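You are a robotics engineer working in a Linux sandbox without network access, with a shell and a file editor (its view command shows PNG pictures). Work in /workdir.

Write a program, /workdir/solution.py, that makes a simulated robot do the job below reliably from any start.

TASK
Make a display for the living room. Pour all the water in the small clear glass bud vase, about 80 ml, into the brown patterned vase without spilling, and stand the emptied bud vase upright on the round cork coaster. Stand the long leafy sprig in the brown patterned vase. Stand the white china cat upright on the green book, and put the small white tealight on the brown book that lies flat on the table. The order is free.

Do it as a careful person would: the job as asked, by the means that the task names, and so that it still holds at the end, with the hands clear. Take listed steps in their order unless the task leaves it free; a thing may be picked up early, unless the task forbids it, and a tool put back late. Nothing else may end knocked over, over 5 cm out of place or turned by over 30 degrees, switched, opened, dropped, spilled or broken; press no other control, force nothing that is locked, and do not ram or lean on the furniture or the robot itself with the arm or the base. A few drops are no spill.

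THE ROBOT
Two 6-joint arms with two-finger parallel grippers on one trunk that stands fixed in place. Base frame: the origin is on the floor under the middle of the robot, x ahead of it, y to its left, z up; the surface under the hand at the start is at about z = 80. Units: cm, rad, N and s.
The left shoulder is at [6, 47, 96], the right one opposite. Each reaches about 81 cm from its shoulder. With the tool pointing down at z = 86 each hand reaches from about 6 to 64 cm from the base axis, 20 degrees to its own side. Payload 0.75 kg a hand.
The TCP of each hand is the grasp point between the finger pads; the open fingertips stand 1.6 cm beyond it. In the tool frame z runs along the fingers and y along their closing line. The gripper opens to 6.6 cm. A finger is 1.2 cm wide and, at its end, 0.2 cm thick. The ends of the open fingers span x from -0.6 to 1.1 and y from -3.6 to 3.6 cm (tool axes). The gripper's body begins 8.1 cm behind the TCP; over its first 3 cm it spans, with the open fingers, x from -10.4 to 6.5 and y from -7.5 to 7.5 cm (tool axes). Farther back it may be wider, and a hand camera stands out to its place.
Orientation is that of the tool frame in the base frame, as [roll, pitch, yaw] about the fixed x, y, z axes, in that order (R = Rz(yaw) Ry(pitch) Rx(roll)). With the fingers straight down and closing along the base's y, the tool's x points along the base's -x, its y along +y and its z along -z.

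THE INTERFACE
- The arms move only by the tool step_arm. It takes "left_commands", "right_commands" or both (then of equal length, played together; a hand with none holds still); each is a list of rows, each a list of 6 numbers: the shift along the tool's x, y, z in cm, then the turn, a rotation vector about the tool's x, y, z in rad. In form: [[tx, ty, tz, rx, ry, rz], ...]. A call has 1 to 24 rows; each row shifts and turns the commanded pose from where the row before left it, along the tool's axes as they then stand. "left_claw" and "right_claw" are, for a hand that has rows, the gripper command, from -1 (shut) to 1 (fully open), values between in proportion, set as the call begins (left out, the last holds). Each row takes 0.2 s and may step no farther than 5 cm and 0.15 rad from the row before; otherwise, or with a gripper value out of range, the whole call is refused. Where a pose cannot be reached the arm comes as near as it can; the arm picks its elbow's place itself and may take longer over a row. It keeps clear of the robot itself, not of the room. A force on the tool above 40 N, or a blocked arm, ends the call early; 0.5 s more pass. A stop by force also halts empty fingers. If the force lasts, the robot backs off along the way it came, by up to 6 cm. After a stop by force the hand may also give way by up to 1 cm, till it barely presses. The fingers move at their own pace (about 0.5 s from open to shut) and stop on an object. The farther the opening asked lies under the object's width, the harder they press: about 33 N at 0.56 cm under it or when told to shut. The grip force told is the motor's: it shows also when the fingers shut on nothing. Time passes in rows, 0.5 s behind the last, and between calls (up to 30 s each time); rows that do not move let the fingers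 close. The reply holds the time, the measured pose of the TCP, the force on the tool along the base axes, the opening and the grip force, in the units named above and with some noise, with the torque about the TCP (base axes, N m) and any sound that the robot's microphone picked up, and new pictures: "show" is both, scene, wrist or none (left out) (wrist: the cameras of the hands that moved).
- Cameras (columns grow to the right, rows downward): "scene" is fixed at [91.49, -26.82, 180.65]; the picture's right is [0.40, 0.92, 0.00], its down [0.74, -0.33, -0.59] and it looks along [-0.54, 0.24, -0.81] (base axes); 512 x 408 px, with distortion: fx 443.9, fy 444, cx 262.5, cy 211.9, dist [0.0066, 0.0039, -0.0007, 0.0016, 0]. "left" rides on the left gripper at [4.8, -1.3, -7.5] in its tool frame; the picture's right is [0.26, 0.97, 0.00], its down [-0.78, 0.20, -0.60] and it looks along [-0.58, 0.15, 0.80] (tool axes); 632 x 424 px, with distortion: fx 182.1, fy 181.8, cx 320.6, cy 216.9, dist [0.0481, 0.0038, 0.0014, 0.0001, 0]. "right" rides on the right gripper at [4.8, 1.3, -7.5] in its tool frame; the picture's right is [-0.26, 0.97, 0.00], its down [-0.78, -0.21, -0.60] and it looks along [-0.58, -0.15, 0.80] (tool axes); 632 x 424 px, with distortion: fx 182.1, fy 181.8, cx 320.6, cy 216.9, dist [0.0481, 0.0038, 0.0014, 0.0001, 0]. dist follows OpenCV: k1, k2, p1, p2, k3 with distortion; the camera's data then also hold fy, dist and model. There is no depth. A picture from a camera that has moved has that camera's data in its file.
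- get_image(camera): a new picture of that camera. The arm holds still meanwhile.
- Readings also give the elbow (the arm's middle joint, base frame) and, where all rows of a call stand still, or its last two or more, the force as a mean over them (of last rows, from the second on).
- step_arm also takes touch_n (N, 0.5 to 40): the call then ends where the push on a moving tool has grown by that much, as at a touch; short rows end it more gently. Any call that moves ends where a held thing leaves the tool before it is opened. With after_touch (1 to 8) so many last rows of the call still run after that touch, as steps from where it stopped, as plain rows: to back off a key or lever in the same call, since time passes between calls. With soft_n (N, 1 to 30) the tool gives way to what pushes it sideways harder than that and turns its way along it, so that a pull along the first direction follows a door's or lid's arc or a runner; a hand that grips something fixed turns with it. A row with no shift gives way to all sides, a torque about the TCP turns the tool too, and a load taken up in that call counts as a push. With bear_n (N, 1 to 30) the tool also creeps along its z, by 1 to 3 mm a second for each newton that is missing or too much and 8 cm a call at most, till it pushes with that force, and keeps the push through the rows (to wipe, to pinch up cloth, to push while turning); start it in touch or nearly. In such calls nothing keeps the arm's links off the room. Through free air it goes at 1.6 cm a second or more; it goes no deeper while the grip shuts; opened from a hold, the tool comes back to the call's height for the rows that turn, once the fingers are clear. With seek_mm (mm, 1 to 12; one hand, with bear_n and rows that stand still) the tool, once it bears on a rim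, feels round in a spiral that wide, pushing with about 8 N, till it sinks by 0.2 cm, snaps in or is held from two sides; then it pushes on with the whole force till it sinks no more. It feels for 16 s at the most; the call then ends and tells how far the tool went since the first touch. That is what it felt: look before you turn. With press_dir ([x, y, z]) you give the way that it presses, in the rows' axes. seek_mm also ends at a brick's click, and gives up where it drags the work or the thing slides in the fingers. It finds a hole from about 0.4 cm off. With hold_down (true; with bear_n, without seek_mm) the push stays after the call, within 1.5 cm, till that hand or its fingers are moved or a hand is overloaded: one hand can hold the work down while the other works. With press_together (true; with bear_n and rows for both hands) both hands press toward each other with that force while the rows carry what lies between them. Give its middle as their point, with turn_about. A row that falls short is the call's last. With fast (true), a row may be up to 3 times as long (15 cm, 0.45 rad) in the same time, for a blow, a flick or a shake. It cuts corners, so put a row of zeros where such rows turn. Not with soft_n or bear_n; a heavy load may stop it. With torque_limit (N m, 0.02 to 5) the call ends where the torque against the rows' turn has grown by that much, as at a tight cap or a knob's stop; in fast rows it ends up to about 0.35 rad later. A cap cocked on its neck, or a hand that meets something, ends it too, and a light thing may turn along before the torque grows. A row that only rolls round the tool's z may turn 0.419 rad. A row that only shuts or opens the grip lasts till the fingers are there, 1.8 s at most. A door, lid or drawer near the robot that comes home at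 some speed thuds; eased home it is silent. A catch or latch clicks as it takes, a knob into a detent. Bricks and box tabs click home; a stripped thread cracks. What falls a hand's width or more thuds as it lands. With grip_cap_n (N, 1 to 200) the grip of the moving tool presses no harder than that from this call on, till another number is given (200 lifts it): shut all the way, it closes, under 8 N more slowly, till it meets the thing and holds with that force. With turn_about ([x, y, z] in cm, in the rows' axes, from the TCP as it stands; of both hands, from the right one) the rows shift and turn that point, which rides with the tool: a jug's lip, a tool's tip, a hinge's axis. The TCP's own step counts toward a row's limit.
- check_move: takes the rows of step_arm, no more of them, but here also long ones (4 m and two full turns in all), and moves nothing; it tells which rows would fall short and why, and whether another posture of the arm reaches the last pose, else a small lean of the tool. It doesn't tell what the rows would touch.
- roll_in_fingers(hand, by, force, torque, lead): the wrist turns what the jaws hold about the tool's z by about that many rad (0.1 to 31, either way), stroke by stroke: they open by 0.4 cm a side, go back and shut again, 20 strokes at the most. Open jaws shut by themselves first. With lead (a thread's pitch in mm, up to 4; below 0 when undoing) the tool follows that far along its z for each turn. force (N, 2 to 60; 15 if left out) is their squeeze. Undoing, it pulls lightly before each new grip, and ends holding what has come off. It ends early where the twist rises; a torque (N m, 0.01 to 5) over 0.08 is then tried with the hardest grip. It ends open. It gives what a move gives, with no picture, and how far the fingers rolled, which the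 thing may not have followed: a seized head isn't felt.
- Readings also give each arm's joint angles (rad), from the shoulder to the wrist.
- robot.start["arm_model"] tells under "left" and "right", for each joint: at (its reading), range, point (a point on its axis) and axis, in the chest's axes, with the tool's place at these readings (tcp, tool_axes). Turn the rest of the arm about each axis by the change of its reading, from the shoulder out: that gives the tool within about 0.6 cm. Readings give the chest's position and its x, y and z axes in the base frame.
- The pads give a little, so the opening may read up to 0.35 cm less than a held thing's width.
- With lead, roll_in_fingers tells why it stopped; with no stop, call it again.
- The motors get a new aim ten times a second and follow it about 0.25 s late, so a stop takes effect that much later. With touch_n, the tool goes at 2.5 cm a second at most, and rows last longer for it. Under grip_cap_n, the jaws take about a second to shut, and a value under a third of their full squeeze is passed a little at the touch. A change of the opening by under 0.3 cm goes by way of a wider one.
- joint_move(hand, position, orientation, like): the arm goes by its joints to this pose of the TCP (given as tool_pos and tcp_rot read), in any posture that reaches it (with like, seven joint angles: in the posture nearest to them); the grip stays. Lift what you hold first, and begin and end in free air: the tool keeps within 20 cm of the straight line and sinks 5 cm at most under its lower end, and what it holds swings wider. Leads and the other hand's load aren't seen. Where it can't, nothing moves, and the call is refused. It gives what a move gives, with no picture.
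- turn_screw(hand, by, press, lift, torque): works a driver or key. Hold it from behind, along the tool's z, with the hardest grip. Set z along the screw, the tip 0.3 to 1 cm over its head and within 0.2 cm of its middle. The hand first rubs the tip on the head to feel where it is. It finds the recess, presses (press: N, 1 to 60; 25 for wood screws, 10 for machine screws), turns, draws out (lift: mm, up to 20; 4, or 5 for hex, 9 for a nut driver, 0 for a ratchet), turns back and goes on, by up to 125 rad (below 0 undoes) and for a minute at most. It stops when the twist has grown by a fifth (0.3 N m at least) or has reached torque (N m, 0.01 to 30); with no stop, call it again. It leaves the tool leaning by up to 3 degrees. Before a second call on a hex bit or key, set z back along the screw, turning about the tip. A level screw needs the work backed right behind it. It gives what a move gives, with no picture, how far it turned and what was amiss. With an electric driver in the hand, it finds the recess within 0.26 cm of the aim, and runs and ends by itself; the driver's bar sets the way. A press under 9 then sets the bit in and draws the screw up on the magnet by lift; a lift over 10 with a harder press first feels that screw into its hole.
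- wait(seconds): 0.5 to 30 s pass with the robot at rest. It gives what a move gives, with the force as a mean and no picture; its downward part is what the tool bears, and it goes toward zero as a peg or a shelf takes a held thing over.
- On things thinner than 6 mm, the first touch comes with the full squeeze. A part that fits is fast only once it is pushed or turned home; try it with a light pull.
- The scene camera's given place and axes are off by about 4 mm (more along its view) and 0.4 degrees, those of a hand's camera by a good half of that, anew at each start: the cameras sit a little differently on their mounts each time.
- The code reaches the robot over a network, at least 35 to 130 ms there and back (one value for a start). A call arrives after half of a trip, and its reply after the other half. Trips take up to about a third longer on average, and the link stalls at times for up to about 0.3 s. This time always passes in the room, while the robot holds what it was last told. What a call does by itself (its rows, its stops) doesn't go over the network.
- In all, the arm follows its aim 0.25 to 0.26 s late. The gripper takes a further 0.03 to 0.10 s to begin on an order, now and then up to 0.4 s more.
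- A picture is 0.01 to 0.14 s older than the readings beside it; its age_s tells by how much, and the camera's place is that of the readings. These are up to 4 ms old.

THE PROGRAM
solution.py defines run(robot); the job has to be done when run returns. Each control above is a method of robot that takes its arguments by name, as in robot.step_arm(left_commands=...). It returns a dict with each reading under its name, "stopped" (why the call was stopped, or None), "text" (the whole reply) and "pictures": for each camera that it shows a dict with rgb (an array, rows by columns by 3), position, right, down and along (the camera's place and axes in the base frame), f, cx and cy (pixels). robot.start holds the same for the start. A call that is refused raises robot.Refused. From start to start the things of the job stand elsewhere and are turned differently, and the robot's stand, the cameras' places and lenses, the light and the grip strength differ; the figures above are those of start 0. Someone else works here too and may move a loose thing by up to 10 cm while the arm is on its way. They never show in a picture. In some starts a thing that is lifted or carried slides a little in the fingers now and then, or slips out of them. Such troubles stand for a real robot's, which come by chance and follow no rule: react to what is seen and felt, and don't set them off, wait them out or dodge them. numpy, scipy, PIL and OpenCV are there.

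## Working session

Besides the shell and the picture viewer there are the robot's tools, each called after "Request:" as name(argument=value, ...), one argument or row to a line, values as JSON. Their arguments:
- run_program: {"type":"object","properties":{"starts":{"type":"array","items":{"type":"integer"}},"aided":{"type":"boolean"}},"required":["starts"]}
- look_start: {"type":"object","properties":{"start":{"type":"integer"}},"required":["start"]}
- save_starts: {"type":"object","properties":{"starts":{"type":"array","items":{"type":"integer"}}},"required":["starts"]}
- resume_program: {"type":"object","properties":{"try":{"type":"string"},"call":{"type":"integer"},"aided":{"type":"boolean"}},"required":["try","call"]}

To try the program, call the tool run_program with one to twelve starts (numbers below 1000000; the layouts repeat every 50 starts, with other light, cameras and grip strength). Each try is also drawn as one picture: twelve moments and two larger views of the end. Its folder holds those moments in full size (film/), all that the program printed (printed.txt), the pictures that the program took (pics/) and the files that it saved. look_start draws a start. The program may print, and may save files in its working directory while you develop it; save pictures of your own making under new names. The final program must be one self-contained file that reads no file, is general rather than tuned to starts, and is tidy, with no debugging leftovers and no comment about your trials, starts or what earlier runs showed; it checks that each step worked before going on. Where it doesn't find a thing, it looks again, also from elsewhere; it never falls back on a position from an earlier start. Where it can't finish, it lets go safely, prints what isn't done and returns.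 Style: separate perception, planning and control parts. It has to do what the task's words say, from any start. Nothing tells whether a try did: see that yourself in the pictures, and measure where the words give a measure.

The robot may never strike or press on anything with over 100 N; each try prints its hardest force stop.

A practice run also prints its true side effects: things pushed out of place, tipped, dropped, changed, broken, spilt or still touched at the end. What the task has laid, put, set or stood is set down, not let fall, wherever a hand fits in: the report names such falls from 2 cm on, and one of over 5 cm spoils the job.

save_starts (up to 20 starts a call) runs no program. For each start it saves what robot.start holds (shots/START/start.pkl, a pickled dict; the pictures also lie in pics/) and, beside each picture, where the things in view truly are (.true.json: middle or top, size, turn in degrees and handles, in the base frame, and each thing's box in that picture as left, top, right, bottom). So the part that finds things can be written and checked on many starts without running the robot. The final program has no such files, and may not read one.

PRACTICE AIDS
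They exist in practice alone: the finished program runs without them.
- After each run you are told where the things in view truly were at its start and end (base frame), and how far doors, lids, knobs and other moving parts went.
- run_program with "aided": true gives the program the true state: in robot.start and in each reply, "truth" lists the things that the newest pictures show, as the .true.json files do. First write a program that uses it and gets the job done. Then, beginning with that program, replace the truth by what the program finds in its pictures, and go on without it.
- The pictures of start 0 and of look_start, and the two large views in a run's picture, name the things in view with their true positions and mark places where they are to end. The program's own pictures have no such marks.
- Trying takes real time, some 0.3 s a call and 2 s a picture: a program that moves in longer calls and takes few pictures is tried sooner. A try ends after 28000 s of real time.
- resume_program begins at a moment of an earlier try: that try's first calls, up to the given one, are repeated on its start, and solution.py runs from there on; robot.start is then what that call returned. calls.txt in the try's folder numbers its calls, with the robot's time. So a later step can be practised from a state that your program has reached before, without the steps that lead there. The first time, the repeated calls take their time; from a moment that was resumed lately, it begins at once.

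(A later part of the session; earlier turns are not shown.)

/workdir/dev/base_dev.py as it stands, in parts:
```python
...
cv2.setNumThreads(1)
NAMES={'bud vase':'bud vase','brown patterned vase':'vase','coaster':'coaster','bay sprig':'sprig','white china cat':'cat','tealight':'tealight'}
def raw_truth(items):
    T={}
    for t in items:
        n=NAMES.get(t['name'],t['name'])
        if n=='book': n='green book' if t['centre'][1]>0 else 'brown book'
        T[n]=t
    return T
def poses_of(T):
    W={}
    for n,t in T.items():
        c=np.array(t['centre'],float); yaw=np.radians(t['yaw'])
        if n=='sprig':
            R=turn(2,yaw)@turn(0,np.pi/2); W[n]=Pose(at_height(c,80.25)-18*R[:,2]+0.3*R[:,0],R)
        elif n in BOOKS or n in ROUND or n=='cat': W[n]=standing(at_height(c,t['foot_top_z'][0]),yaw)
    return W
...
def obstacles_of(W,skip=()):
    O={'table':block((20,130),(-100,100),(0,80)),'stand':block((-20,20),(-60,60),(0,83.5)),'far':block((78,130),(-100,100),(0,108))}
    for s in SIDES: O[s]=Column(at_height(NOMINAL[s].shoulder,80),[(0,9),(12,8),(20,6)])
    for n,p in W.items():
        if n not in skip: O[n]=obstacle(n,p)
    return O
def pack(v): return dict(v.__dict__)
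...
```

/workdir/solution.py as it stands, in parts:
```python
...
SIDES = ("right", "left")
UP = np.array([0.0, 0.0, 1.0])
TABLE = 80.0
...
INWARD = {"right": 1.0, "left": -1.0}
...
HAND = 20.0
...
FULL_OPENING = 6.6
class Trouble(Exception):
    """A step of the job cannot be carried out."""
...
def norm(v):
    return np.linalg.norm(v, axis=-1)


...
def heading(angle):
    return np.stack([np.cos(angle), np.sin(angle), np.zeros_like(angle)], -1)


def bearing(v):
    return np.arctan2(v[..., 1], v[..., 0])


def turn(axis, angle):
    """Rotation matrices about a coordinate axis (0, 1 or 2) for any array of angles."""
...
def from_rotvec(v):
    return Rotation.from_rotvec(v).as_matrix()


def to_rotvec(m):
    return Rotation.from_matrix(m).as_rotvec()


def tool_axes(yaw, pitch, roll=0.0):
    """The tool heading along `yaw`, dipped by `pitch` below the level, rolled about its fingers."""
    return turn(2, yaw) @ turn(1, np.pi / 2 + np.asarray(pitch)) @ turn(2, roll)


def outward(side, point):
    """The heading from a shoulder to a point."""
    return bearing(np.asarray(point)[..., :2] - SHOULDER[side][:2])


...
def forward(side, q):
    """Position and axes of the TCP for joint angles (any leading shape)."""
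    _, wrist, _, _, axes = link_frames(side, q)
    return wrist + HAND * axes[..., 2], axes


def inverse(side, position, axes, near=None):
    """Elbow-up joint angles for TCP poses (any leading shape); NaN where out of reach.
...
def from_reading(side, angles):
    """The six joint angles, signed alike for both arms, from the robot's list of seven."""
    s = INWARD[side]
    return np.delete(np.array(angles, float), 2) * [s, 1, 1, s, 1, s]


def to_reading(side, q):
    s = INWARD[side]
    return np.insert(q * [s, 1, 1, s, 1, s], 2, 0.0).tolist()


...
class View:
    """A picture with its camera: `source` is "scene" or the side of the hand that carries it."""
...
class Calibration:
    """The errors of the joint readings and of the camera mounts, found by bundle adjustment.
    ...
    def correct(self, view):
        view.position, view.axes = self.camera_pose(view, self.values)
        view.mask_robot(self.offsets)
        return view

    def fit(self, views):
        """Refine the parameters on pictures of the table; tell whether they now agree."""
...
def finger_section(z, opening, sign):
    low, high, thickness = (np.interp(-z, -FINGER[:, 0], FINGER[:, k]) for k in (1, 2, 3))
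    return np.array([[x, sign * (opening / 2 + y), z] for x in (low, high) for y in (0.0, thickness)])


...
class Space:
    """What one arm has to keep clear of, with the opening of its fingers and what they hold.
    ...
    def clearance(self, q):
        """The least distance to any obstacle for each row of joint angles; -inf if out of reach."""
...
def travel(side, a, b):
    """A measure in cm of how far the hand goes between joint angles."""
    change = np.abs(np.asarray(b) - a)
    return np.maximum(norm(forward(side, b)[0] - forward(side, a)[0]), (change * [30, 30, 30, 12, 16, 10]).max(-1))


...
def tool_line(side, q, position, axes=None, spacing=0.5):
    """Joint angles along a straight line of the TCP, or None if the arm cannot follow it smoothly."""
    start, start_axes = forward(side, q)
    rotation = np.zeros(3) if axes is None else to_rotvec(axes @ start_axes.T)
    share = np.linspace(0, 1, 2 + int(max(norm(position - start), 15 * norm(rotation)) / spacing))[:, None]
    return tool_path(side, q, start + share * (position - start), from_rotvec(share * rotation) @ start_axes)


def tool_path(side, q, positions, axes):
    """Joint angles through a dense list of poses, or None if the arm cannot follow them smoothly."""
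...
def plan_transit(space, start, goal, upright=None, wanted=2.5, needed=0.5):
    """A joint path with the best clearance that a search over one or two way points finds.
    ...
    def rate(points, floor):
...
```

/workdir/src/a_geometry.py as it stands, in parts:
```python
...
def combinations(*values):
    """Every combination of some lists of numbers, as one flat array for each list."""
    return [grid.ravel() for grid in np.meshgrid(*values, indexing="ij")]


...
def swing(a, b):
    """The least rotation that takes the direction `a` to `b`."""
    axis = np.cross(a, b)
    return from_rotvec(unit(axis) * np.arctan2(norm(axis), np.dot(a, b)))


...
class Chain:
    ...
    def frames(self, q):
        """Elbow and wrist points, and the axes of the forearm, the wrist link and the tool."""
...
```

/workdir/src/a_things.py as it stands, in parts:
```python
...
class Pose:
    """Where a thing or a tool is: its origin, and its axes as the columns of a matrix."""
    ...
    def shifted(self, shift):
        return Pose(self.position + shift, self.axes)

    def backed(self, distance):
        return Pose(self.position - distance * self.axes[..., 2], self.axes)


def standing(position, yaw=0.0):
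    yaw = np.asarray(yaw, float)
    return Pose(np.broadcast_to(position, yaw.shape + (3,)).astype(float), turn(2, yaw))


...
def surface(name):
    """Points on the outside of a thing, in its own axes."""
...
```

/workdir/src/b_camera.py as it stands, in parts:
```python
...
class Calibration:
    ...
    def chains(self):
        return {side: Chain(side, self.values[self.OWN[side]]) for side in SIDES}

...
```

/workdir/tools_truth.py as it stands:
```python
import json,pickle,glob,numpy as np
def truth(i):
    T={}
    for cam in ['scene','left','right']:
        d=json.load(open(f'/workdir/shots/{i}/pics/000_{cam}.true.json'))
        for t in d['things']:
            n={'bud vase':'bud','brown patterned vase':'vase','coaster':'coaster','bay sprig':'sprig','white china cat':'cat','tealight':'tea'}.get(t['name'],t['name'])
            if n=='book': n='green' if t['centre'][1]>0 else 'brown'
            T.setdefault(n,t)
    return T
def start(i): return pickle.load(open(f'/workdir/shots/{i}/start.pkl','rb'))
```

```bash
cd /workdir && cat > src/e_control.py <<'EOF'


# =====================================================================================
# Control: the arms
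# =====================================================================================

class Interrupted(Trouble):
    """The robot ended a move early: it met something, or lost what it held."""


class Arm:
    """Moves one arm along paths of joint readings, making up for its sag and friction."""

    LEVERS = np.array([50, 50, 40, 15, 20, 5])

    def __init__(self, rig, side):
        self.rig, self.side = rig, side
        self.nominal = NOMINAL[side]
        self.aim = self.wanted = None
        self.direction, self.trim = np.zeros(6), np.zeros(6)
        self.payload = 0.0

    @property
    def chain(self):
        return self.rig.calibration.chains[self.side]

    @property
    def joints(self):
        return from_reading(self.side, self.rig.readings[self.side + "_joint angles"])

    @property
    def pose(self):
        return Pose(*self.chain.forward(self.joints))

    @property
    def opening(self):
        return self.rig.readings[self.side + "_opening"]

    def lag(self, q):
        """How far each joint sags under the arm's weight, and how far friction lets it trail."""
        elbow, wrist, _, _, tool = self.nominal.frames(q)
        ahead = heading(q[0])
        masses = ((0.45 * elbow + 0.55 * wrist, 0.32), (0.15 * elbow + 0.85 * wrist, 0.41),
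                  (wrist + tool @ [-1.3, 0, 9.6], 0.82), (wrist + HAND * tool[:, 2], self.payload))
        on_elbow = sum(0.0981 * mass * (centre - elbow) @ ahead for centre, mass in masses)
        on_shoulder = on_elbow + 0.0981 * (1.95 + self.payload) * (elbow - self.nominal.shoulder) @ ahead
        sag = [0, 0.19 * on_shoulder, 0.1 * on_elbow, 0, 0, 0]
        friction = [0.15, 0.5 + 0.09 * abs(on_shoulder), 0.45, 0.18, 0.25, 0.17]
        return np.radians(sag), np.radians(friction)

    def aim_for(self, q):
        """The joint command that should bring the arm from its last wanted angles to `q`."""
        self.direction = np.clip(self.direction + (q - self.wanted) / 0.001, -1, 1)
        self.wanted = q
        sag, friction = self.lag(q)
        return q - sag + self.direction * friction + self.trim

    def anchor(self):
        """Make the robot's commanded pose a known one again, about where the arm stands."""
        self.wanted, self.direction, self.trim = self.joints, np.zeros(6), np.zeros(6)
        aim = self.aim_for(self.wanted)
        position, axes = self.nominal.forward(aim)
        self.rig.call("joint_move", hand=self.side, position=position.tolist(), like=to_reading(self.side, aim),
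                      orientation=Rotation.from_matrix(axes).as_euler("xyz").tolist())
        self.aim = aim

    def send(self, aims, **options):
        rows = []
        for aim in aims:
            (start, start_axes), (end, end_axes) = self.nominal.forward(self.aim), self.nominal.forward(aim)
            pieces = 1 + int(max(norm(end - start) / 4.8, norm(to_rotvec(start_axes.T @ end_axes)) / 0.145))
            for q in np.linspace(self.aim, aim, pieces + 1)[1:]:
                end, end_axes = self.nominal.forward(q)
                rows.append(np.r_[start_axes.T @ (end - start), to_rotvec(start_axes.T @ end_axes)].tolist())
                start, start_axes = end, end_axes
            self.aim = aim
        for first in range(0, len(rows), 24):
            reply = self.rig.call("step_arm", **{self.side + "_commands": rows[first:first + 24]}, **options)
            if reply["stopped"]:
                self.aim = None
                raise Interrupted(f"the {self.side} arm was stopped: {reply['stopped']}")

    def follow(self, path, speed=16.0):
        """Go along a joint path, starting and stopping each call gently; `speed` is in cm a second."""
        if self.aim is None:
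            self.anchor()
        path = np.concatenate([[self.wanted], path[1:]])
        gone = np.r_[0, np.cumsum(travel(self.nominal, path[:-1], path[1:]) + 1e-9)]
        rows = gone[-1] / (0.2 * speed)
        calls = 1 + int(rows / 21)
        count = int(rows / calls) + 3
        pace = np.minimum(np.minimum(np.arange(count), np.arange(count)[::-1]) + 0.6, 3)
        for call in range(calls):
            marks = (call + np.cumsum(pace) / pace.sum()) / calls * gone[-1]
            steps = np.stack([np.interp(marks, gone, column) for column in path.T], 1)
            self.send([self.aim_for(q) for q in steps])

    def slide(self, goal, speed=6.0):
        """Move the TCP along a straight line to a pose."""
        if self.aim is None:
            self.anchor()
        path = tool_line(self.chain, self.wanted, goal)
        if path is None:
            raise Trouble(f"the {self.side} arm cannot follow a straight line")
        self.follow(path, speed)

    def settle(self, tolerance=0.15, tries=2):
        """Work off what is left of the error at the end of a path."""
        for _ in range(tries):
            error = self.wanted - self.joints
            off = np.abs(error * self.LEVERS) > tolerance
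            if not off.any():
                break
            self.direction = np.where(off, np.sign(error), self.direction)
            self.trim = np.clip(self.trim + 0.6 * off * error, -0.015, 0.015)
            self.send([self.aim_for(self.wanted)])

    def grip(self, opening, rows=4, **options):
        if self.aim is None:
            self.anchor()
        claw = float(np.clip(2 * opening / FULL_OPENING - 1, -1, 1))
        self.send([self.aim] * rows, **{self.side + "_claw": claw}, **options)


class Rig:
    """The link to the robot: its latest readings, its arms and its calibrated cameras."""

    def __init__(self, robot):
        self.robot = robot
        self.readings = dict(robot.start)
        self.calibration = Calibration()
        self.arms = {side: Arm(self, side) for side in SIDES}

    def call(self, name, **arguments):
        try:
            reply = getattr(self.robot, name)(**arguments)
        except self.robot.Refused as refusal:
            raise Trouble(f"the robot refused {name}: {refusal}") from refusal
        self.readings.update(reply)
        return reply

    def look(self, source):
        picture = self.call("get_image", camera=source)["pictures"][source]
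        return self.calibration.correct(View(source, picture, self.readings))
EOF
cat > src/d_plans.py <<'EOF'


# =====================================================================================
# Planning: grasps, places and the pour
# =====================================================================================

PAD = np.array([0.37, 0.0, 0.4])


def degrees(*arguments):
    return np.radians(np.arange(*arguments))


def pinch(point, axes, pad=PAD):
    """Tool poses that bring a spot between the pads to a point."""
    return Pose(point - axes @ pad, axes)


def cat_grasps(chain, cat):
    """From above on the head, with the jaws between the snout and the ears."""
    closing, lean, tip = combinations(np.radians([45, 135, 225, 315]), degrees(-50, 51, 10), degrees(-20, 21, 10))
    axes = cat.axes @ turn(2, closing - np.pi / 2) @ turn(0, tip) @ turn(1, np.pi - lean)
    cost = 0.6 * lean**2 + 4 * tip**2 + 0.3 * (np.sin(2 * closing) > 0)
    return pinch(cat.place(CAT_HEAD)[0], axes, PAD * [1, 0, 0]), cost


def tealight_grasps(chain, tealight):
    yaw, pitch, roll = combinations(degrees(-90, 91, 10), degrees(35, 91, 5), [0, np.pi])
    axes = tool_axes(chain.outward(tealight.position) + yaw, pitch, roll)
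    return pinch(tealight.position + 0.95 * UP, axes, [0.37, 0, 0.9]), np.pi / 2 - pitch + 0.3 * np.abs(yaw)


def bud_grasps(chain, bud):
    yaw, pitch = combinations(degrees(-70, 71, 10), degrees(15, 51, 5))
    axes = tool_axes(chain.outward(bud.position) + yaw, pitch)
    return pinch(bud.position + 10.2 * UP, axes, PAD * [1, 0, 0]), 1.5 * np.abs(pitch - 0.4) + 0.3 * np.abs(yaw)


def stem_grasps(sprig, distances, leans):
    """With the fingertips on the table beside the stem, at these distances from its end."""
    along, lean, tip, flip = combinations(distances, leans, degrees(-30, 31, 5), [0, np.pi])
    axes = turn(2, bearing(-sprig.axes[:, 2])) @ turn(0, tip) @ turn(1, np.pi - lean) @ turn(2, flip)
    corners = np.concatenate([finger_section(1.6, 2 * STEM_RADIUS, sign) for sign in (-1, 1)])
    tools = pinch(sprig.position + along[:, None] * sprig.axes[:, 2], axes, [0.37, 0, 1.5])
    return tools.shifted((TABLE - tools.place(corners)[..., 2].min(1))[:, None] * UP), 10 * tip**2 + lean**2, along


def pour_path(vase, held, tool_heading, way):
    """Tool poses that tip the bud vase over the vase's mouth, and the tilt at each.

    The bud vase turns about the level line along `tool_heading`, to one side or the other.
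    """
    tilt = degrees(0, 143, 2)
    keys = np.array([[0, 11, 1.5], [30, 7, 2.6], [55, 2.6, 2.4], [72, 1.0, 1.2], [90, 0.8, 0.8], [142, 0.2, 0.7]])
    short, above = (np.interp(tilt, np.radians(keys[:, 0]), keys[:, k]) for k in (1, 2))
    axis = way * heading(np.array(tool_heading))
    toward = np.cross(axis, UP)
    upright = swing(held.axes[:, 2], UP)
    axes = from_rotvec(tilt[:, None] * axis) @ turn(2, tool_heading - bearing(upright[:, 2])) @ upright
    spout = vase.position + (VASE[-1, 0] + above[:, None]) * UP - short[:, None] * toward
    lip = spout - BUD[-1, 1] * (np.cos(tilt)[:, None] * toward - np.sin(tilt)[:, None] * UP)
    return pinch(lip, axes, held.place(BUD[-1, 0] * UP)[0]), tilt
EOF
cat > dev/exp4.py <<'EOF'

SURVEY=[(50,19,108,85,-100,30),(29,12,112,20,140,-60),(25,38,107,55,-20,-10),(48,48,112,40,120,60),(43,-4,109,25,120,40),(32,0,118,30,140,60),(27,-1,113,45,30,-70),(26,44,114,30,-110,60)]
SURVEY=[SURVEY[k] for k in (0,7,2,3,5,4,1,6)]
def park_q(side): return np.array([INWARD[side]*1.25,-0.45,1.85,0,1.74,0])
class Dev:
    def __init__(s,robot):
        s.rig=Rig(robot); s.T=raw_truth(robot.start['truth']); s.W=poses_of(s.T); s.log=[]; s.held={}
        call=s.rig.call
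        def logged(name,**k):
            r=call(name,**k)
            if r.get('stopped'): print('   STOP',r['text'][:600])
            if 'truth' in r: s.T.update(raw_truth(r['truth']))
            return r
        s.rig.call=logged
    def shot(s,cam,tag):
        v=s.rig.look(cam); s.log.append((tag,pack(v),dict(s.T))); return v
    def space(s,side,skip=(),opening=None,touch=()):
        a=s.rig.arms[side]; load=()
        if side in s.held: n,h=s.held[side]; load=h.place(surface(n)); skip=skip+(n,)
        return Space(a.chain,obstacles_of(s.W,skip),a.opening if opening is None else opening,load,touch)
    def go(s,side,q,speed=22,upright=None,touch=()):
        a=s.rig.arms[side]; path=plan_transit(s.space(side,touch=touch),a.joints,q,upright)
        if path is None: raise Trouble('no path')
        a.follow(path,speed)
    def survey(s):
        views=[]
        for side in SIDES: s.go(side,park_q(side))
        views.append(s.shot('scene','survey'))
        for side in SIDES:
            ch=NOMINAL[side]
            for x,y,z,pit,roll,yaw in SURVEY:
                p=np.array([x,-INWARD[side]*y,z],float)
                q=ch.inverse(p,tool_axes(ch.outward(p)+INWARD[side]*np.radians(yaw),np.radians(pit),INWARD[side]*np.radians(roll)))
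                s.go(side,q); views.append(s.shot(side,'survey')); print('  track',np.degrees(s.rig.arms[side].joints-q))
            s.go(side,park_q(side))
        ok=s.rig.calibration.fit(views); print('calib',ok,s.rig.calibration.values)
    def report(s,side,name,tag,pic=True):
        a=s.rig.arms[side]
        if pic: s.shot('scene',tag)
        t=s.T[name]; p=a.pose
        print(f"  {tag}: t {s.rig.readings['t']} open {a.opening} grip {s.rig.readings[side+'_grip_force']} err {p.position-a.chain.forward(a.wanted)[0]} F {s.rig.readings[side+'_contact_force']} | {name} {t['centre']} tilt {t['tilt']} yaw {t['yaw']} z {t['foot_top_z']} in tool {p.inverse().place(t['centre'])[0]}")
    def update(s):
        old=s.W; s.W=poses_of(s.T)
        for n in s.W:
            if n in old and norm(old[n].position-s.W[n].position)>0.5: print('  MOVED',n,old[n].position,s.W[n].position)
    def pick(s,side,name,maker,opening,back,lift,check=None,press=0.0):
        a=s.rig.arms[side]; a.grip(opening)
        for attempt in range(4):
            at=s.W[name]; tools,cost=maker(a.chain,at)[:2]; sp=s.space(side,opening=opening,touch=('table',name))
            pre=tools.backed(back) if name=='bud vase' else tools.shifted(back*UP)
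            cost=cost+sp.rate(tools)[1]; qs,c2=s.space(side,opening=opening).rate(pre,1.0); cost=cost+0.3*c2
            for k in np.argsort(cost):
                if not np.isfinite(cost[k]): raise Trouble('no grasp')
                if check is None or check(tools[k].inverse()*at): break
            print(name,'grasp',k,cost[k],tools[k].position,'z',tools[k].axes[:,2],'y',tools[k].axes[:,1],'q',qs[k])
            s.go(side,qs[k]); s.shot(side,name+' pre'); s.shot('scene',name+' pre'); s.update()
            if norm(s.W[name].position-at.position)<0.3: break
        tool=tools[k]
        a.slide(tool.shifted(1.2*UP) if name!='bud vase' else tool.backed(1.5)); a.settle(); a.slide(tool.shifted(-press*UP),3); s.shot(side,name+' at'); s.report(side,name,'at grasp')
        a.grip(0,rows=6); s.shot(side,name+' shut'); s.report(side,name,'shut')
        s.held[side]=(name,a.pose.inverse()*at); a.payload={'bud vase':0.2,'cat':0.15}.get(name,0)
        a.slide(tool.shifted(lift*UP),4); s.shot(side,name+' lifted'); s.report(side,name,'lifted')
    def places(s,side,name,held,target,height,lift):
        a=s.rig.arms[side]; sp=Space(a.chain,obstacles_of(s.W,(name,)),4.0,held.place(surface(name)),('table',target))
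        tools=standing(s.W[target].position+height*UP,degrees(0,360,10))*held.inverse()
        q,cost=sp.rate(tools); qs,c2=sp.rate(tools.shifted(lift*UP)); return tools,qs,cost+0.3*c2
    def place(s,side,target,height,lift,opening):
        a=s.rig.arms[side]; name,held=s.held[side]
        for attempt in range(3):
            tools,qs,cost=s.places(side,name,held,target,height,lift); cost=cost+0.02*travel(a.chain,a.joints,np.nan_to_num(qs)); k=np.argmin(cost); at=s.W[target]
            s.go(side,qs[k],10,held.axes[:,2],touch=('table',)); s.shot(side,name+' above'); s.report(side,name,'above'); s.update()
            if norm(s.W[target].position-at.position)<0.5: break
        a.slide(tools[k].shifted(0.8*UP),4); a.settle(); a.slide(tools[k].shifted(-0.2*UP),2); s.report(side,name,'down'); a.payload=0
        a.grip(a.opening+0.6); a.grip(opening); del s.held[side]; s.report(side,name,'open'); s.update()
        a.slide(tools[k].backed(6).shifted(UP) if name=='bud vase' else tools[k].shifted(6*UP)); s.shot(side,name+' left'); s.report(side,name,'left')
    def pours(s,held):
        a=s.rig.arms['right']; sp=Space(a.chain,obstacles_of(s.W,('bud vase',)),1.6,held.place(surface('bud vase'))); best=(np.inf,)
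        for way in (1,-1):
            for yaw in degrees(-60,61,10):
                tools,tilt=pour_path(s.W['vase'],held,a.chain.outward(s.W['vase'].position)+yaw,way)
                q0=a.chain.inverse(*tools[0])
                path=tool_path(a.chain,q0,tools[1:])
                if path is None: continue
                sp.touchable=(); c1=sp.clearance(path[::3]).min(); sp.touchable=('vase',); c2=sp.clearance(path[::3]).min()
                cost=max(0,2.5-c2)**2+0.1*np.abs(np.diff(path,axis=0)).sum()+3*np.abs(np.diff(path,axis=0)).max()
                if c1>0.3 and c2>1 and cost<best[0]: best=(cost,path,tilt,way,yaw,c1,c2)
        return best
    def pour(s):
        a=s.rig.arms['right']; held=s.held['right'][1]
        for attempt in range(3):
            at=s.W['vase']; best=s.pours(held); print('pour',best[0],best[3:]); path,tilt=best[1:3]
            s.go('right',path[0],10,held.axes[:,2],touch=('table',)); s.shot('right','pour0'); s.report('right','bud vase','pour0'); s.update()
            if norm(s.W['vase'].position-at.position)<0.3: break
        l=s.rig.arms['left']; m=at.position+20*UP; p=m+16*heading(l.chain.outward(m)+np.pi)+4*UP
        ql=l.chain.inverse(p,tool_axes(l.chain.outward(m),np.radians(40)))
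        s.go('left',ql); last=0
        for d in (60,74,84,92,100,110,120,130,142):
            k=d//2; a.follow(path[last:k+1],10 if d<70 else 2.5); last=k
            if d==74: a.settle()
            s.shot('left',f'pour {d}'); s.report('right','bud vase',f'pour {d}',False); print('     lip',(a.pose*held).place([0,0,15])[0]-at.position,s.rig.readings['text'][-200:].replace('\n',' ') if d in(100,142) else '')
        s.rig.call('wait',seconds=4); s.shot('left','pour end'); s.shot('right','pour end'); a.payload=0.12
        a.follow(path[::-1],8); s.shot('left','poured'); s.report('right','bud vase','back'); s.go('left',park_q('left'))
    def insert(s,side):
        a=s.rig.arms[side]; name,held=s.held[side]; vase=s.W['vase']
        sp=s.space(side,touch=('vase','table')); top=standing(vase.position+21*UP,degrees(0,360,10))*held.inverse()
        depth=min(19.8,norm(held.place([0,0,0])[0]-[.37,0,1.6])+1.9)
        q,cost=sp.rate(top); cost=cost+sp.rate(top.shifted(-depth*UP))[1]; k=np.argmin(cost); print('insert',cost[k],q[k],depth)
        s.go(side,q[k],12); a.settle(); s.shot(side,'sprig above'); s.report(side,name,'above'); print('   expected',(a.pose*held).place([0,0,18])[0])
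        t=s.T['sprig']; off=np.array(t['centre'])-(a.pose*held).place([0,0,18])[0]
        if t['tilt']>4: print('  tilted in hand'); return
        a.slide(top[k].shifted(-5*UP),4); s.report(side,name,'in'); a.slide(top[k].shifted(-depth*UP),5); s.shot(side,'sprig down'); s.report(side,name,'down')
        a.grip(1.2); s.report(side,name,'loose'); a.grip(4); del s.held[side]; s.W.pop('sprig'); a.slide(a.pose.backed(7)); s.report(side,name,'left')
def run(robot):
    d=Dev(robot); A=d.rig.arms
    try:
        d.survey(); d.update()
        d.pick('left','cat',cat_grasps,6.6,5,4.5,lambda h:np.isfinite(d.places('left','cat',h,'green book',2.4,2)[2].min()))
        d.place('left','green book',2.4,2,6.6); d.go('left',park_q('left'))
        d.pick('right','tealight',tealight_grasps,6.0,5,4.5); d.place('right','brown book',2.4,2,5.5)
        d.pick('right','bud vase',bud_grasps,5.0,7,3.5,lambda h:np.isfinite(d.places('right','bud vase',h,'coaster',0.6,2)[2].min()) and np.isfinite(d.pours(h)[0]))
        d.pour(); d.place('right','coaster',0.6,2.5,5.0)
        d.pick('right','sprig',lambda ch,p:stem_grasps(p,[17.3],degrees(0,56,5)),2.0,4,6,press=0.25)
        d.insert('right'); d.go('right',park_q('right'))
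    except Trouble as e: print('TROUBLE',e); d.shot('scene','trouble'); print(d.T)
    finally: pickle.dump((d.log,d.rig.calibration.values),open('log.pkl','wb'))
EOF
cat > dev/mk.sh <<'EOF'
#!/bin/bash
cd /workdir; cat $(LC_ALL=C ls src/*.py) "$@" > solution.py; python3 -m py_compile solution.py
EOF
cat > dev/fake.py <<'EOF'
# kinematic stand-in for the robot, to catch programming errors before a try
import sys; sys.path.insert(0,'/workdir/dev'); sys.path.insert(0,'/workdir')
import solution as S, numpy as np, json, os
from tools_truth import start
class Fake:
    class Refused(Exception): pass
    def __init__(s,i):
        s.start=start(i); s.start['truth']=[t for c in ('left','right','scene') for t in json.load(open(f'/workdir/shots/{i}/pics/000_{c}.true.json'))['things']]
        s.r=dict(s.start); s.r.pop('truth'); s.q={k:S.from_reading(k,s.r[k+'_joint angles']) for k in S.SIDES}; s.n=0; s.p=0
    def out(s):
        s.n+=1
        for k in S.SIDES: s.r[k+'_joint angles']=S.to_reading(k,s.q[k]+S.Arm(None,k).lag(s.q[k])[0])
        s.r['stopped']=None; return dict(s.r)
    def joint_move(s,hand,position,orientation,like): s.q[hand]=S.from_reading(hand,like); return s.out()
    def wait(s,seconds): return s.out()
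    def get_image(s,camera): s.p+=1; return {'pictures':s.start['pictures']}
    def step_arm(s,**k):
        for side in S.SIDES:
            for row in k.get(side+'_commands',[]):
                p,A=S.NOMINAL[side].forward(s.q[side]); q=S.NOMINAL[side].inverse(p+A@row[:3],A@S.from_rotvec(row[3:]),s.q[side])
                if not np.isfinite(q).all(): print('!!! unreachable row',s.q[side]); continue
                s.q[side]=q; s.r['t']+=0.2
            if side+'_claw' in k: s.r[side+'_opening']=max(1.0,3.3*(k[side+'_claw']+1))
        return s.out()
if __name__=='__main__':
    os.chdir('/tmp'); S.Calibration.fit=lambda s,v:True
    for i in sys.argv[1:]:
        f=Fake(int(i)); S.run(f); print('calls',f.n,'pics',f.p)
EOF
dev/mk.sh dev/base_dev.py dev/exp4.py && time python3 dev/fake.py 9 | cut -c1-200 | grep -v track
```

```text
calib True [0. 0. 0. 0. 0. 0. 0. 0. 0. 0. 0. 0. 0. 0. 0. 0. 0. 0. 0. 0. 0. 0. 0. 0. 0. 0. 0. 0. 0. 0. 0. 0. 0. 0. 0. 0. 0. 0. 0. 0.]
cat grasp 82 0.01979472459143054 [32.96 13.81 88.45] z [ 0. -0. -1.] y [0.98 0.17 0.  ] q [-0.89  0.29  1.6  -0.    1.25  0.51]
  at grasp: t 103.40000000000093 open 6.6 grip 0.1 err [-0.18  0.48 -1.4 ] F [0.4, 0.1, -1.1] | cat [33.5, 14.6, 85.1] tilt 0 yaw -125.0 z [80.0, 90.3] in tool [0.12 0.79 1.95]
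  shut: t 104.60000000000095 open 1.0 grip 0.1 err [-0.18  0.48 -1.4 ] F [0.4, 0.1, -1.1] | cat [33.5, 14.6, 85.1] tilt 0 yaw -125.0 z [80.0, 90.3] in tool [0.12 0.79 1.95]
  lifted: t 106.20000000000097 open 1.0 grip 0.1 err [0.21 0.01 0.82] F [0.4, 0.1, -1.1] | cat [33.5, 14.6, 85.1] tilt 0 yaw -125.0 z [80.0, 90.3] in tool [0.83 0.37 8.67]
  above: t 108.400000000001 open 1.0 grip 0.1 err [-0.15  0.13  0.12] F [0.4, 0.1, -1.1] | cat [33.5, 14.6, 85.1] tilt 0 yaw -125.0 z [80.0, 90.3] in tool [ -9.06 -11.98   6.46]
  down: t 110.60000000000103 open 1.0 grip 0.1 err [-0.39  0.29 -1.05] F [0.4, 0.1, -1.1] | cat [33.5, 14.6, 85.1] tilt 0 yaw -125.0 z [80.0, 90.3] in tool [ -9.4  -11.99   2.76]
  open: t 112.20000000000105 open 6.6 grip 0.1 err [-0.39  0.29 -1.05] F [0.4, 0.1, -1.1] | cat [33.5, 14.6, 85.1] tilt 0 yaw -125.0 z [80.0, 90.3] in tool [ -9.4  -11.99   2.76]
  left: t 113.80000000000108 open 6.6 grip 0.1 err [0.09 0.07 0.36] F [0.4, 0.1, -1.1] | cat [33.5, 14.6, 85.1] tilt 0 yaw -125.0 z [80.0, 90.3] in tool [ -8.93 -12.02  10.66]
tealight grasp 238 6.869672696157242e-19 [29.29 -7.68 81.85] z [ 0.  0. -1.] y [-0.86  0.51  0.  ] q [ 1.04  0.47  1.56 -0.    1.11  0.  ]
  at grasp: t 121.20000000000118 open 6.0 grip 0.2 err [-0.22 -0.7  -1.51] F [-0.5, 0.0, 0.4] | tealight [29.1, -8.0, 80.8] tilt 0 yaw 168.0 z [80.0, 81.7] in tool [-0.33  0.17 -0.47]
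  shut: t 122.4000000000012 open 1.0 grip 0.2 err [-0.22 -0.7  -1.51] F [-0.5, 0.0, 0.4] | tealight [29.1, -8.0, 80.8] tilt 0 yaw 168.0 z [80.0, 81.7] in tool [-0.33  0.17 -0.47]
  lifted: t 124.00000000000122 open 1.0 grip 0.2 err [0.25 0.08 0.73] F [-0.5, 0.0, 0.4] | tealight [29.1, -8.0, 80.8] tilt 0 yaw 168.0 z [80.0, 81.7] in tool [0.66 0.19 6.27]
  above: t 128.40000000000126 open 1.0 grip 0.2 err [-0.23 -0.16  0.  ] F [-0.5, 0.0, 0.4] | tealight [29.1, -8.0, 80.8] tilt 0 yaw 168.0 z [80.0, 81.7] in tool [-3.02 34.31  3.69]
  down: t 130.60000000000113 open 1.0 grip 0.2 err [-0.66 -0.24 -0.81] F [-0.5, 0.0, 0.4] | tealight [29.1, -8.0, 80.8] tilt 0 yaw 168.0 z [80.0, 81.7] in tool [-3.34 34.29  0.58]
  open: t 132.20000000000104 open 5.5 grip 0.2 err [-0.66 -0.24 -0.81] F [-0.5, 0.0, 0.4] | tealight [29.1, -8.0, 80.8] tilt 0 yaw 168.0 z [80.0, 81.7] in tool [-3.34 34.29  0.58]
  left: t 133.80000000000095 open 5.5 grip 0.2 err [ 0.16 -0.05  0.35] F [-0.5, 0.0, 0.4] | tealight [29.1, -8.0, 80.8] tilt 0 yaw 168.0 z [80.0, 81.7] in tool [-2.64 34.29  8.12]
bud vase grasp 56 0.20730091830127592 [ 49.69 -30.27  90.56] z [ 0.9   0.35 -0.26] y [-0.36  0.93  0.  ] q [ 0.37  0.11  2.64 -0.   -0.91  0.  ]
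  at grasp: t 140.20000000000059 open 5.0 grip 0.2 err [ 0.13  0.13 -0.9 ] F [-0.5, 0.0, 0.4] | bud vase [49.6, -30.3, 87.5] tilt 0 yaw 173.0 z [80.0, 95.0] in tool [ 2.14 -0.08  0.34]
  shut: t 141.40000000000052 open 1.0 grip 0.2 err [ 0.13  0.13 -0.9 ] F [-0.5, 0.0, 0.4] | bud vase [49.6, -30.3, 87.5] tilt 0 yaw 173.0 z [80.0, 95.0] in tool [ 2.14 -0.08  0.34]
  lifted: t 142.80000000000044 open 1.0 grip 0.2 err [0.28 0.2  0.98] F [-0.5, 0.0, 0.4] | bud vase [49.6, -30.3, 87.5] tilt 0 yaw 173.0 z [80.0, 95.0] in tool [ 7.42 -0.12  1.38]
pour 1.4211387586124893 (1, np.float64(1.0471975511965976), np.float64(0.7193069458007812), np.float64(1.6064237594604487))
  pour0: t 150.79999999999998 open 1.0 grip 0.2 err [ 0.07  0.23 -0.76] F [-0.5, 0.0, 0.4] | bud vase [49.6, -30.3, 87.5] tilt 0 yaw 173.0 z [80.0, 95.0] in tool [ 13.85  -6.64 -23.69]
  pour 60: t 155.39999999999972 open 1.0 grip 0.2 err [ 0.29  0.02 -0.98] F [-0.5, 0.0, 0.4] | bud vase [49.6, -30.3, 87.5] tilt 0 yaw 173.0 z [80.0, 95.0] in tool [ 10.94 -10.42 -24.22]
     lip [-2.26 -0.72 20.97] 
  pour 74: t 157.3999999999996 open 1.0 grip 0.2 err [ 0.3   0.01 -1.29] F [-0.5, 0.0, 0.4] | bud vase [49.6, -30.3, 87.5] tilt 0 yaw 173.0 z [80.0, 95.0] in tool [  9.26 -10.95 -24.68]
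     lip [-0.91 -0.34 19.84] 
  pour 84: t 158.59999999999954 open 1.0 grip 0.2 err [ 0.31  0.01 -1.3 ] F [-0.5, 0.0, 0.4] | bud vase [49.6, -30.3, 87.5] tilt 0 yaw 173.0 z [80.0, 95.0] in tool [  7.61 -11.85 -25.15]
     lip [-0.63 -0.26 19.64] 
  pour 92: t 159.59999999999948 open 1.0 grip 0.2 err [ 0.32  0.01 -1.31] F [-0.5, 0.0, 0.4] | bud vase [49.6, -30.3, 87.5] tilt 0 yaw 173.0 z [80.0, 95.0] in tool [  6.23 -12.4  -25.54]
     lip [-0.4  -0.19 19.5 ] 
  pour 100: t 160.59999999999943 open 1.0 grip 0.2 err [ 0.33  0.02 -1.33] F [-0.5, 0.0, 0.4] | bud vase [49.6, -30.3, 87.5] tilt 0 yaw 173.0 z [80.0, 95.0] in tool [  4.78 -12.88 -25.96]
     lip [-0.16 -0.13 19.46] oint angles: [1.038, 0.223, 0.0, 0.794, 0.0, 2.135, 1.038] right_elbow: [12.16, -36.15, 124.0] chest position: [0.01, 0.0, 95.99] chest axes: [[1.0, -0.0002, 0.0], [0.0002
  pour 110: t 161.79999999999936 open 1.0 grip 0.2 err [ 0.35  0.02 -1.34] F [-0.5, 0.0, 0.4] | bud vase [49.6, -30.3, 87.5] tilt 0 yaw 173.0 z [80.0, 95.0] in tool [  2.91 -13.2  -26.49]
     lip [ 0.13 -0.05 19.37] 
  pour 120: t 162.9999999999993 open 1.0 grip 0.2 err [ 0.46  0.08 -1.42] F [-0.5, 0.0, 0.4] | bud vase [49.6, -30.3, 87.5] tilt 0 yaw 173.0 z [80.0, 95.0] in tool [  0.97 -13.19 -27.05]
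     lip [ 0.51  0.06 19.21] 
  pour 130: t 164.19999999999922 open 1.0 grip 0.2 err [ 0.51  0.1  -1.46] F [-0.5, 0.0, 0.4] | bud vase [49.6, -30.3, 87.5] tilt 0 yaw 173.0 z [80.0, 95.0] in tool [ -0.93 -12.85 -27.6 ]
     lip [ 0.81  0.15 19.05] 
  pour 142: t 165.59999999999914 open 1.0 grip 0.2 err [ 0.52  0.1  -1.49] F [-0.5, 0.0, 0.4] | bud vase [49.6, -30.3, 87.5] tilt 0 yaw 173.0 z [80.0, 95.0] in tool [ -3.09 -12.03 -28.22]
     lip [ 1.1   0.23 18.84] oint angles: [1.038, 0.223, 0.0, 0.794, 0.0, 2.135, 1.038] right_elbow: [12.16, -36.15, 124.0] chest position: [0.01, 0.0, 95.99] chest axes: [[1.0, -0.0002, 0.0], [0.0002
  back: t 170.99999999999883 open 1.0 grip 0.2 err [-0.1   0.04  0.3 ] F [-0.5, 0.0, 0.4] | bud vase [49.6, -30.3, 87.5] tilt 0 yaw 173.0 z [80.0, 95.0] in tool [ 14.96  -6.89 -23.19]
  above: t 174.79999999999862 open 1.0 grip 0.2 err [ 0.13 -0.11 -1.02] F [-0.5, 0.0, 0.4] | bud vase [49.6, -30.3, 87.5] tilt 0 yaw 173.0 z [80.0, 95.0] in tool [  8.85  -0.9  -16.21]
  down: t 177.19999999999848 open 1.0 grip 0.2 err [-0.31 -0.23 -1.33] F [-0.5, 0.0, 0.4] | bud vase [49.6, -30.3, 87.5] tilt 0 yaw 173.0 z [80.0, 95.0] in tool [  5.94  -1.34 -17.26]
  open: t 178.7999999999984 open 5.0 grip 0.2 err [-0.31 -0.23 -1.33] F [-0.5, 0.0, 0.4] | bud vase [49.6, -30.3, 87.5] tilt 0 yaw 173.0 z [80.0, 95.0] in tool [  5.94  -1.34 -17.26]
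  left: t 180.3999999999983 open 5.0 grip 0.2 err [-0.01 -0.16 -1.12] F [-0.5, 0.0, 0.4] | bud vase [49.6, -30.3, 87.5] tilt 0 yaw 173.0 z [80.0, 95.0] in tool [  7.33  -1.1  -10.73]
sprig grasp 242 2.038941777746733 [60.17 -6.1  81.82] z [ 0.12  0.71 -0.7 ] y [-0.98  0.   -0.17] q [ 0.48  1.04  0.74  0.77  0.96 -1.49]
  at grasp: t 186.99999999999793 open 2.0 grip 0.2 err [-0.7  -0.17 -2.58] F [-0.5, 0.0, 0.4] | sprig [60.1, -6.0, 80.5] tilt 90 yaw 0.0 z [79.6, 81.3] in tool [-1.17 -0.83 -0.83]
  shut: t 188.19999999999786 open 1.0 grip 0.2 err [-0.7  -0.17 -2.58] F [-0.5, 0.0, 0.4] | sprig [60.1, -6.0, 80.5] tilt 90 yaw 0.0 z [79.6, 81.3] in tool [-1.17 -0.83 -0.83]
  lifted: t 190.19999999999774 open 1.0 grip 0.2 err [-0.01  0.19  1.04] F [-0.5, 0.0, 0.4] | sprig [60.1, -6.0, 80.5] tilt 90 yaw 0.0 z [79.6, 81.3] in tool [5.89 1.62 5.71]
insert 0.9016672485510948 [ 0.87  0.58  0.45 -0.28  1.35 -2.81] 19.539968672551655
  above: t 195.19999999999746 open 1.0 grip 0.2 err [ 0.41  0.65 -1.43] F [-0.5, 0.0, 0.4] | sprig [60.1, -6.0, 80.5] tilt 90 yaw 0.0 z [79.6, 81.3] in tool [-20.8    6.67  32.18]
   expected [ 48.    -3.06 117.58]
  tilted in hand
calls 109 pics 84
real	0m2.525s
user	0m2.528s
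sys	0m0.117s
```

Request:
run_program(
  starts=[9,3],
  aided=true,
)

```text
start 9: the program crashed; ended at 119 s after 47 calls; force stops 0; side effects: none; picture: runs/006_start9/film.png
truly, at the start (base frame, cm): bud vase middle [49.6, -30.3, 87.5], turned 173.0 degrees; brown patterned vase middle [47.6, -3.7, 89.5], turned 8.0 degrees; coaster middle [35.8, -18.9, 80.3], turned -119.0 degrees; bay sprig middle [60.1, -6.0, 80.5], turned 0.0 degrees; white china cat middle [33.5, 14.6, 85.1], turned -125.0 degrees; book middle [33.5, 30.2, 81.2], turned -180.0 degrees; tealight middle [29.1, -8.0, 80.8], turned 168.0 degrees; book middle [33.5, -41.8, 81.2], turned -180.0 degrees
truly, at the end (base frame, cm): bud vase middle [49.6, -30.3, 87.5], turned 173.0 degrees; brown patterned vase middle [47.6, -3.7, 89.5], turned 8.0 degrees; coaster middle [35.8, -18.9, 80.3], turned -119.0 degrees; bay sprig middle [60.1, -6.0, 80.5], turned 0.0 degrees; white china cat middle [33.5, 14.6, 85.1], turned -125.0 degrees; book middle [33.5, 30.2, 81.2], turned -180.0 degrees; tealight middle [29.1, -8.0, 80.8], turned 168.0 degrees; book middle [33.5, -41.8, 81.2], turned -180.0 degrees
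truly, parts that move: water mister trigger turns from 0 (shut) to 20 (open) degrees: -0 at the start, -0 to -0 on the way, -0 at the end; third table drawer slides from 0 (shut) to 340 (open) mm: 0 at the start, 0 to 0 on the way, 0 at the end; radio tuning knob turns from 0 (shut) to 270 (open) degrees: 0 at the start, 0 to 0 on the way, 0 at the end; radio volume knob turns from 0 (shut) to 270 (open) degrees: 0 at the start, 0 to 0 on the way, 0 at the end
  track [ 0.03 -0.42  0.97  0.09 -0.22  0.23]
  track [ 0.24  0.05  0.01 -0.21 -0.6  -0.18]
  track [-0.82  0.28 -0.15  0.53  0.05 -0.54]
  track [ 0.19 -0.09  0.06 -0.34 -0.15  0.27]
  track [ 0.05 -0.02 -0.27 -0.53  0.14  0.31]
  track [ 0.1  -0.29  0.52 -0.11 -0.16 -0.02]
  track [ 0.01 -0.09  0.1   0.57 -0.1   0.37]
  track [ 0.12 -0.18  0.54  0.39 -0.01  0.05]
  track [-0.14  0.44 -0.81 -0.09  0.35  0.12]
  track [ 0.28 -0.07  0.3   0.32 -0.43  0.58]
  track [-0.26 -0.12  0.25  0.16  0.16 -0.66]
  track [ 0.09  0.08 -0.    0.45  0.25  0.24]
  track [-0.05 -0.53  1.05  0.19 -0.32  0.38]
  track [-0.1  -0.41  0.92 -0.12 -0.1   0.42]
  track [ 0.11  0.02 -0.02 -0.57  0.25 -0.19]
  track [-0.12 -0.35  0.66 -0.28 -0.24 -0.28]
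calib True [ 0.18 -0.2  -0.26 -0.01 -0.01 -0.    0.01  0.   -0.   -0.04 -0.01 -0.04  0.02  0.2   0.02 -0.   -0.   -0.15 -0.19  0.36  0.   -0.    0.   -0.01  0.   -0.01  0.04 -0.01  0.01 -0.03 -0.18 -0.05  0.
  0.    0.1   0.15 -0.06  0.   -0.01 -0.  ]
Traceback (most recent call last):
  File "solution.py", line 1072, in run
    d.survey(); d.update()
                ~~~~~~~~^^
  File "solution.py", line 999, in update
    old=s.W; s.W=poses_of(s.T)
                 ~~~~~~~~^^^^^
  File "solution.py", line 938, in poses_of
    c=np.array(t['centre'],float); yaw=np.radians(t['yaw'])
                                                  ~^^^^^^^
KeyError: 'yaw'

start 3: the program crashed; ended at 117 s after 47 calls; force stops 0; side effects: none; picture: runs/006_start3/film.png
truly, at the start (base frame, cm): bud vase middle [50.2, -24.4, 87.5], turned 139.0 degrees; brown patterned vase middle [48.4, -3.2, 89.5], turned 38.0 degrees; coaster middle [32.5, -22.0, 80.3], turned -60.0 degrees; bay sprig middle [60.1, -11.0, 80.5], turned 0.0 degrees; white china cat middle [32.0, 9.9, 85.1], turned -1.0 degrees; book middle [33.5, 25.3, 81.2], turned -180.0 degrees; tealight middle [37.1, 1.1, 80.8], turned -101.0 degrees; book middle [33.5, -46.7, 81.2], turned -180.0 degrees
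truly, at the end (base frame, cm): bud vase middle [50.2, -24.4, 87.5], turned 139.0 degrees; brown patterned vase middle [48.4, -3.2, 89.5], turned 38.0 degrees; coaster middle [32.5, -22.0, 80.3], turned -60.0 degrees; bay sprig middle [60.1, -11.0, 80.5], turned 0.0 degrees; white china cat middle [32.0, 9.9, 85.1], turned -1.0 degrees; book middle [33.5, 25.3, 81.2], turned -180.0 degrees; tealight middle [37.1, 1.1, 80.8], turned -101.0 degrees; book middle [33.5, -46.7, 81.2], turned -180.0 degrees
truly, parts that move: water mister trigger turns from 0 (shut) to 20 (open) degrees: -0 at the start, -0 to -0 on the way, -0 at the end; third table drawer slides from 0 (shut) to 340 (open) mm: 0 at the start, 0 to 0 on the way, 0 at the end; radio tuning knob turns from 0 (shut) to 270 (open) degrees: 0 at the start, 0 to 0 on the way, 0 at the end; radio volume knob turns from 0 (shut) to 270 (open) degrees: 0 at the start, 0 to 0 on the way, 0 at the end
  track [ 0.03 -0.65  1.08 -0.03 -0.45 -0.12]
  track [ 0.07  0.22 -0.11 -0.21  0.08 -0.41]
  track [ 0.21  0.34 -0.15 -0.27  0.39  0.38]
  track [ 0.08  0.08 -0.4  -0.57  0.08 -0.01]
  track [-0.01  0.27 -0.56 -0.42  0.48  0.08]
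  track [-0.19  0.22 -0.45 -0.39  0.3   0.09]
  track [ 0.01  0.31 -0.3   0.46  0.13  0.08]
  track [-0.11  0.11 -0.43  0.39  0.28 -0.64]
  track [ 0.2  -0.14  0.4   0.03 -0.22  0.17]
  track [ 0.05  0.1  -0.22  0.21 -0.03  0.01]
  track [ 0.02 -0.12 -0.04 -0.01  0.16  0.25]
  track [ 0.09  0.42 -0.52  0.22  0.48  0.01]
  track [-0.05 -0.53  0.53  0.3  -0.15  0.21]
  track [ 0.07 -0.29  0.63 -0.01 -0.1   0.42]
  track [-0.01  0.02 -0.53 -0.57  0.25  0.21]
  track [ 0.17  0.63 -1.46 -0.28  0.68  1.04]
calib True [-0.35 -0.12 -0.46 -0.    0.   -0.   -0.   -0.01  0.    0.02 -0.01  0.    0.03  0.01 -0.11 -0.    0.01 -0.33 -0.15  0.03 -0.01 -0.    0.   -0.   -0.01  0.    0.02  0.   -0.03 -0.01  0.    0.07  0.
  0.01  0.01  0.08  0.    0.   -0.   -0.  ]
Traceback (most recent call last):
  File "solution.py", line 1072, in run
    d.survey(); d.update()
                ~~~~~~~~^^
  File "solution.py", line 999, in update
    old=s.W; s.W=poses_of(s.T)
                 ~~~~~~~~^^^^^
  File "solution.py", line 938, in poses_of
    c=np.array(t['centre'],float); yaw=np.radians(t['yaw'])
                                                  ~^^^^^^^
KeyError: 'yaw'
```

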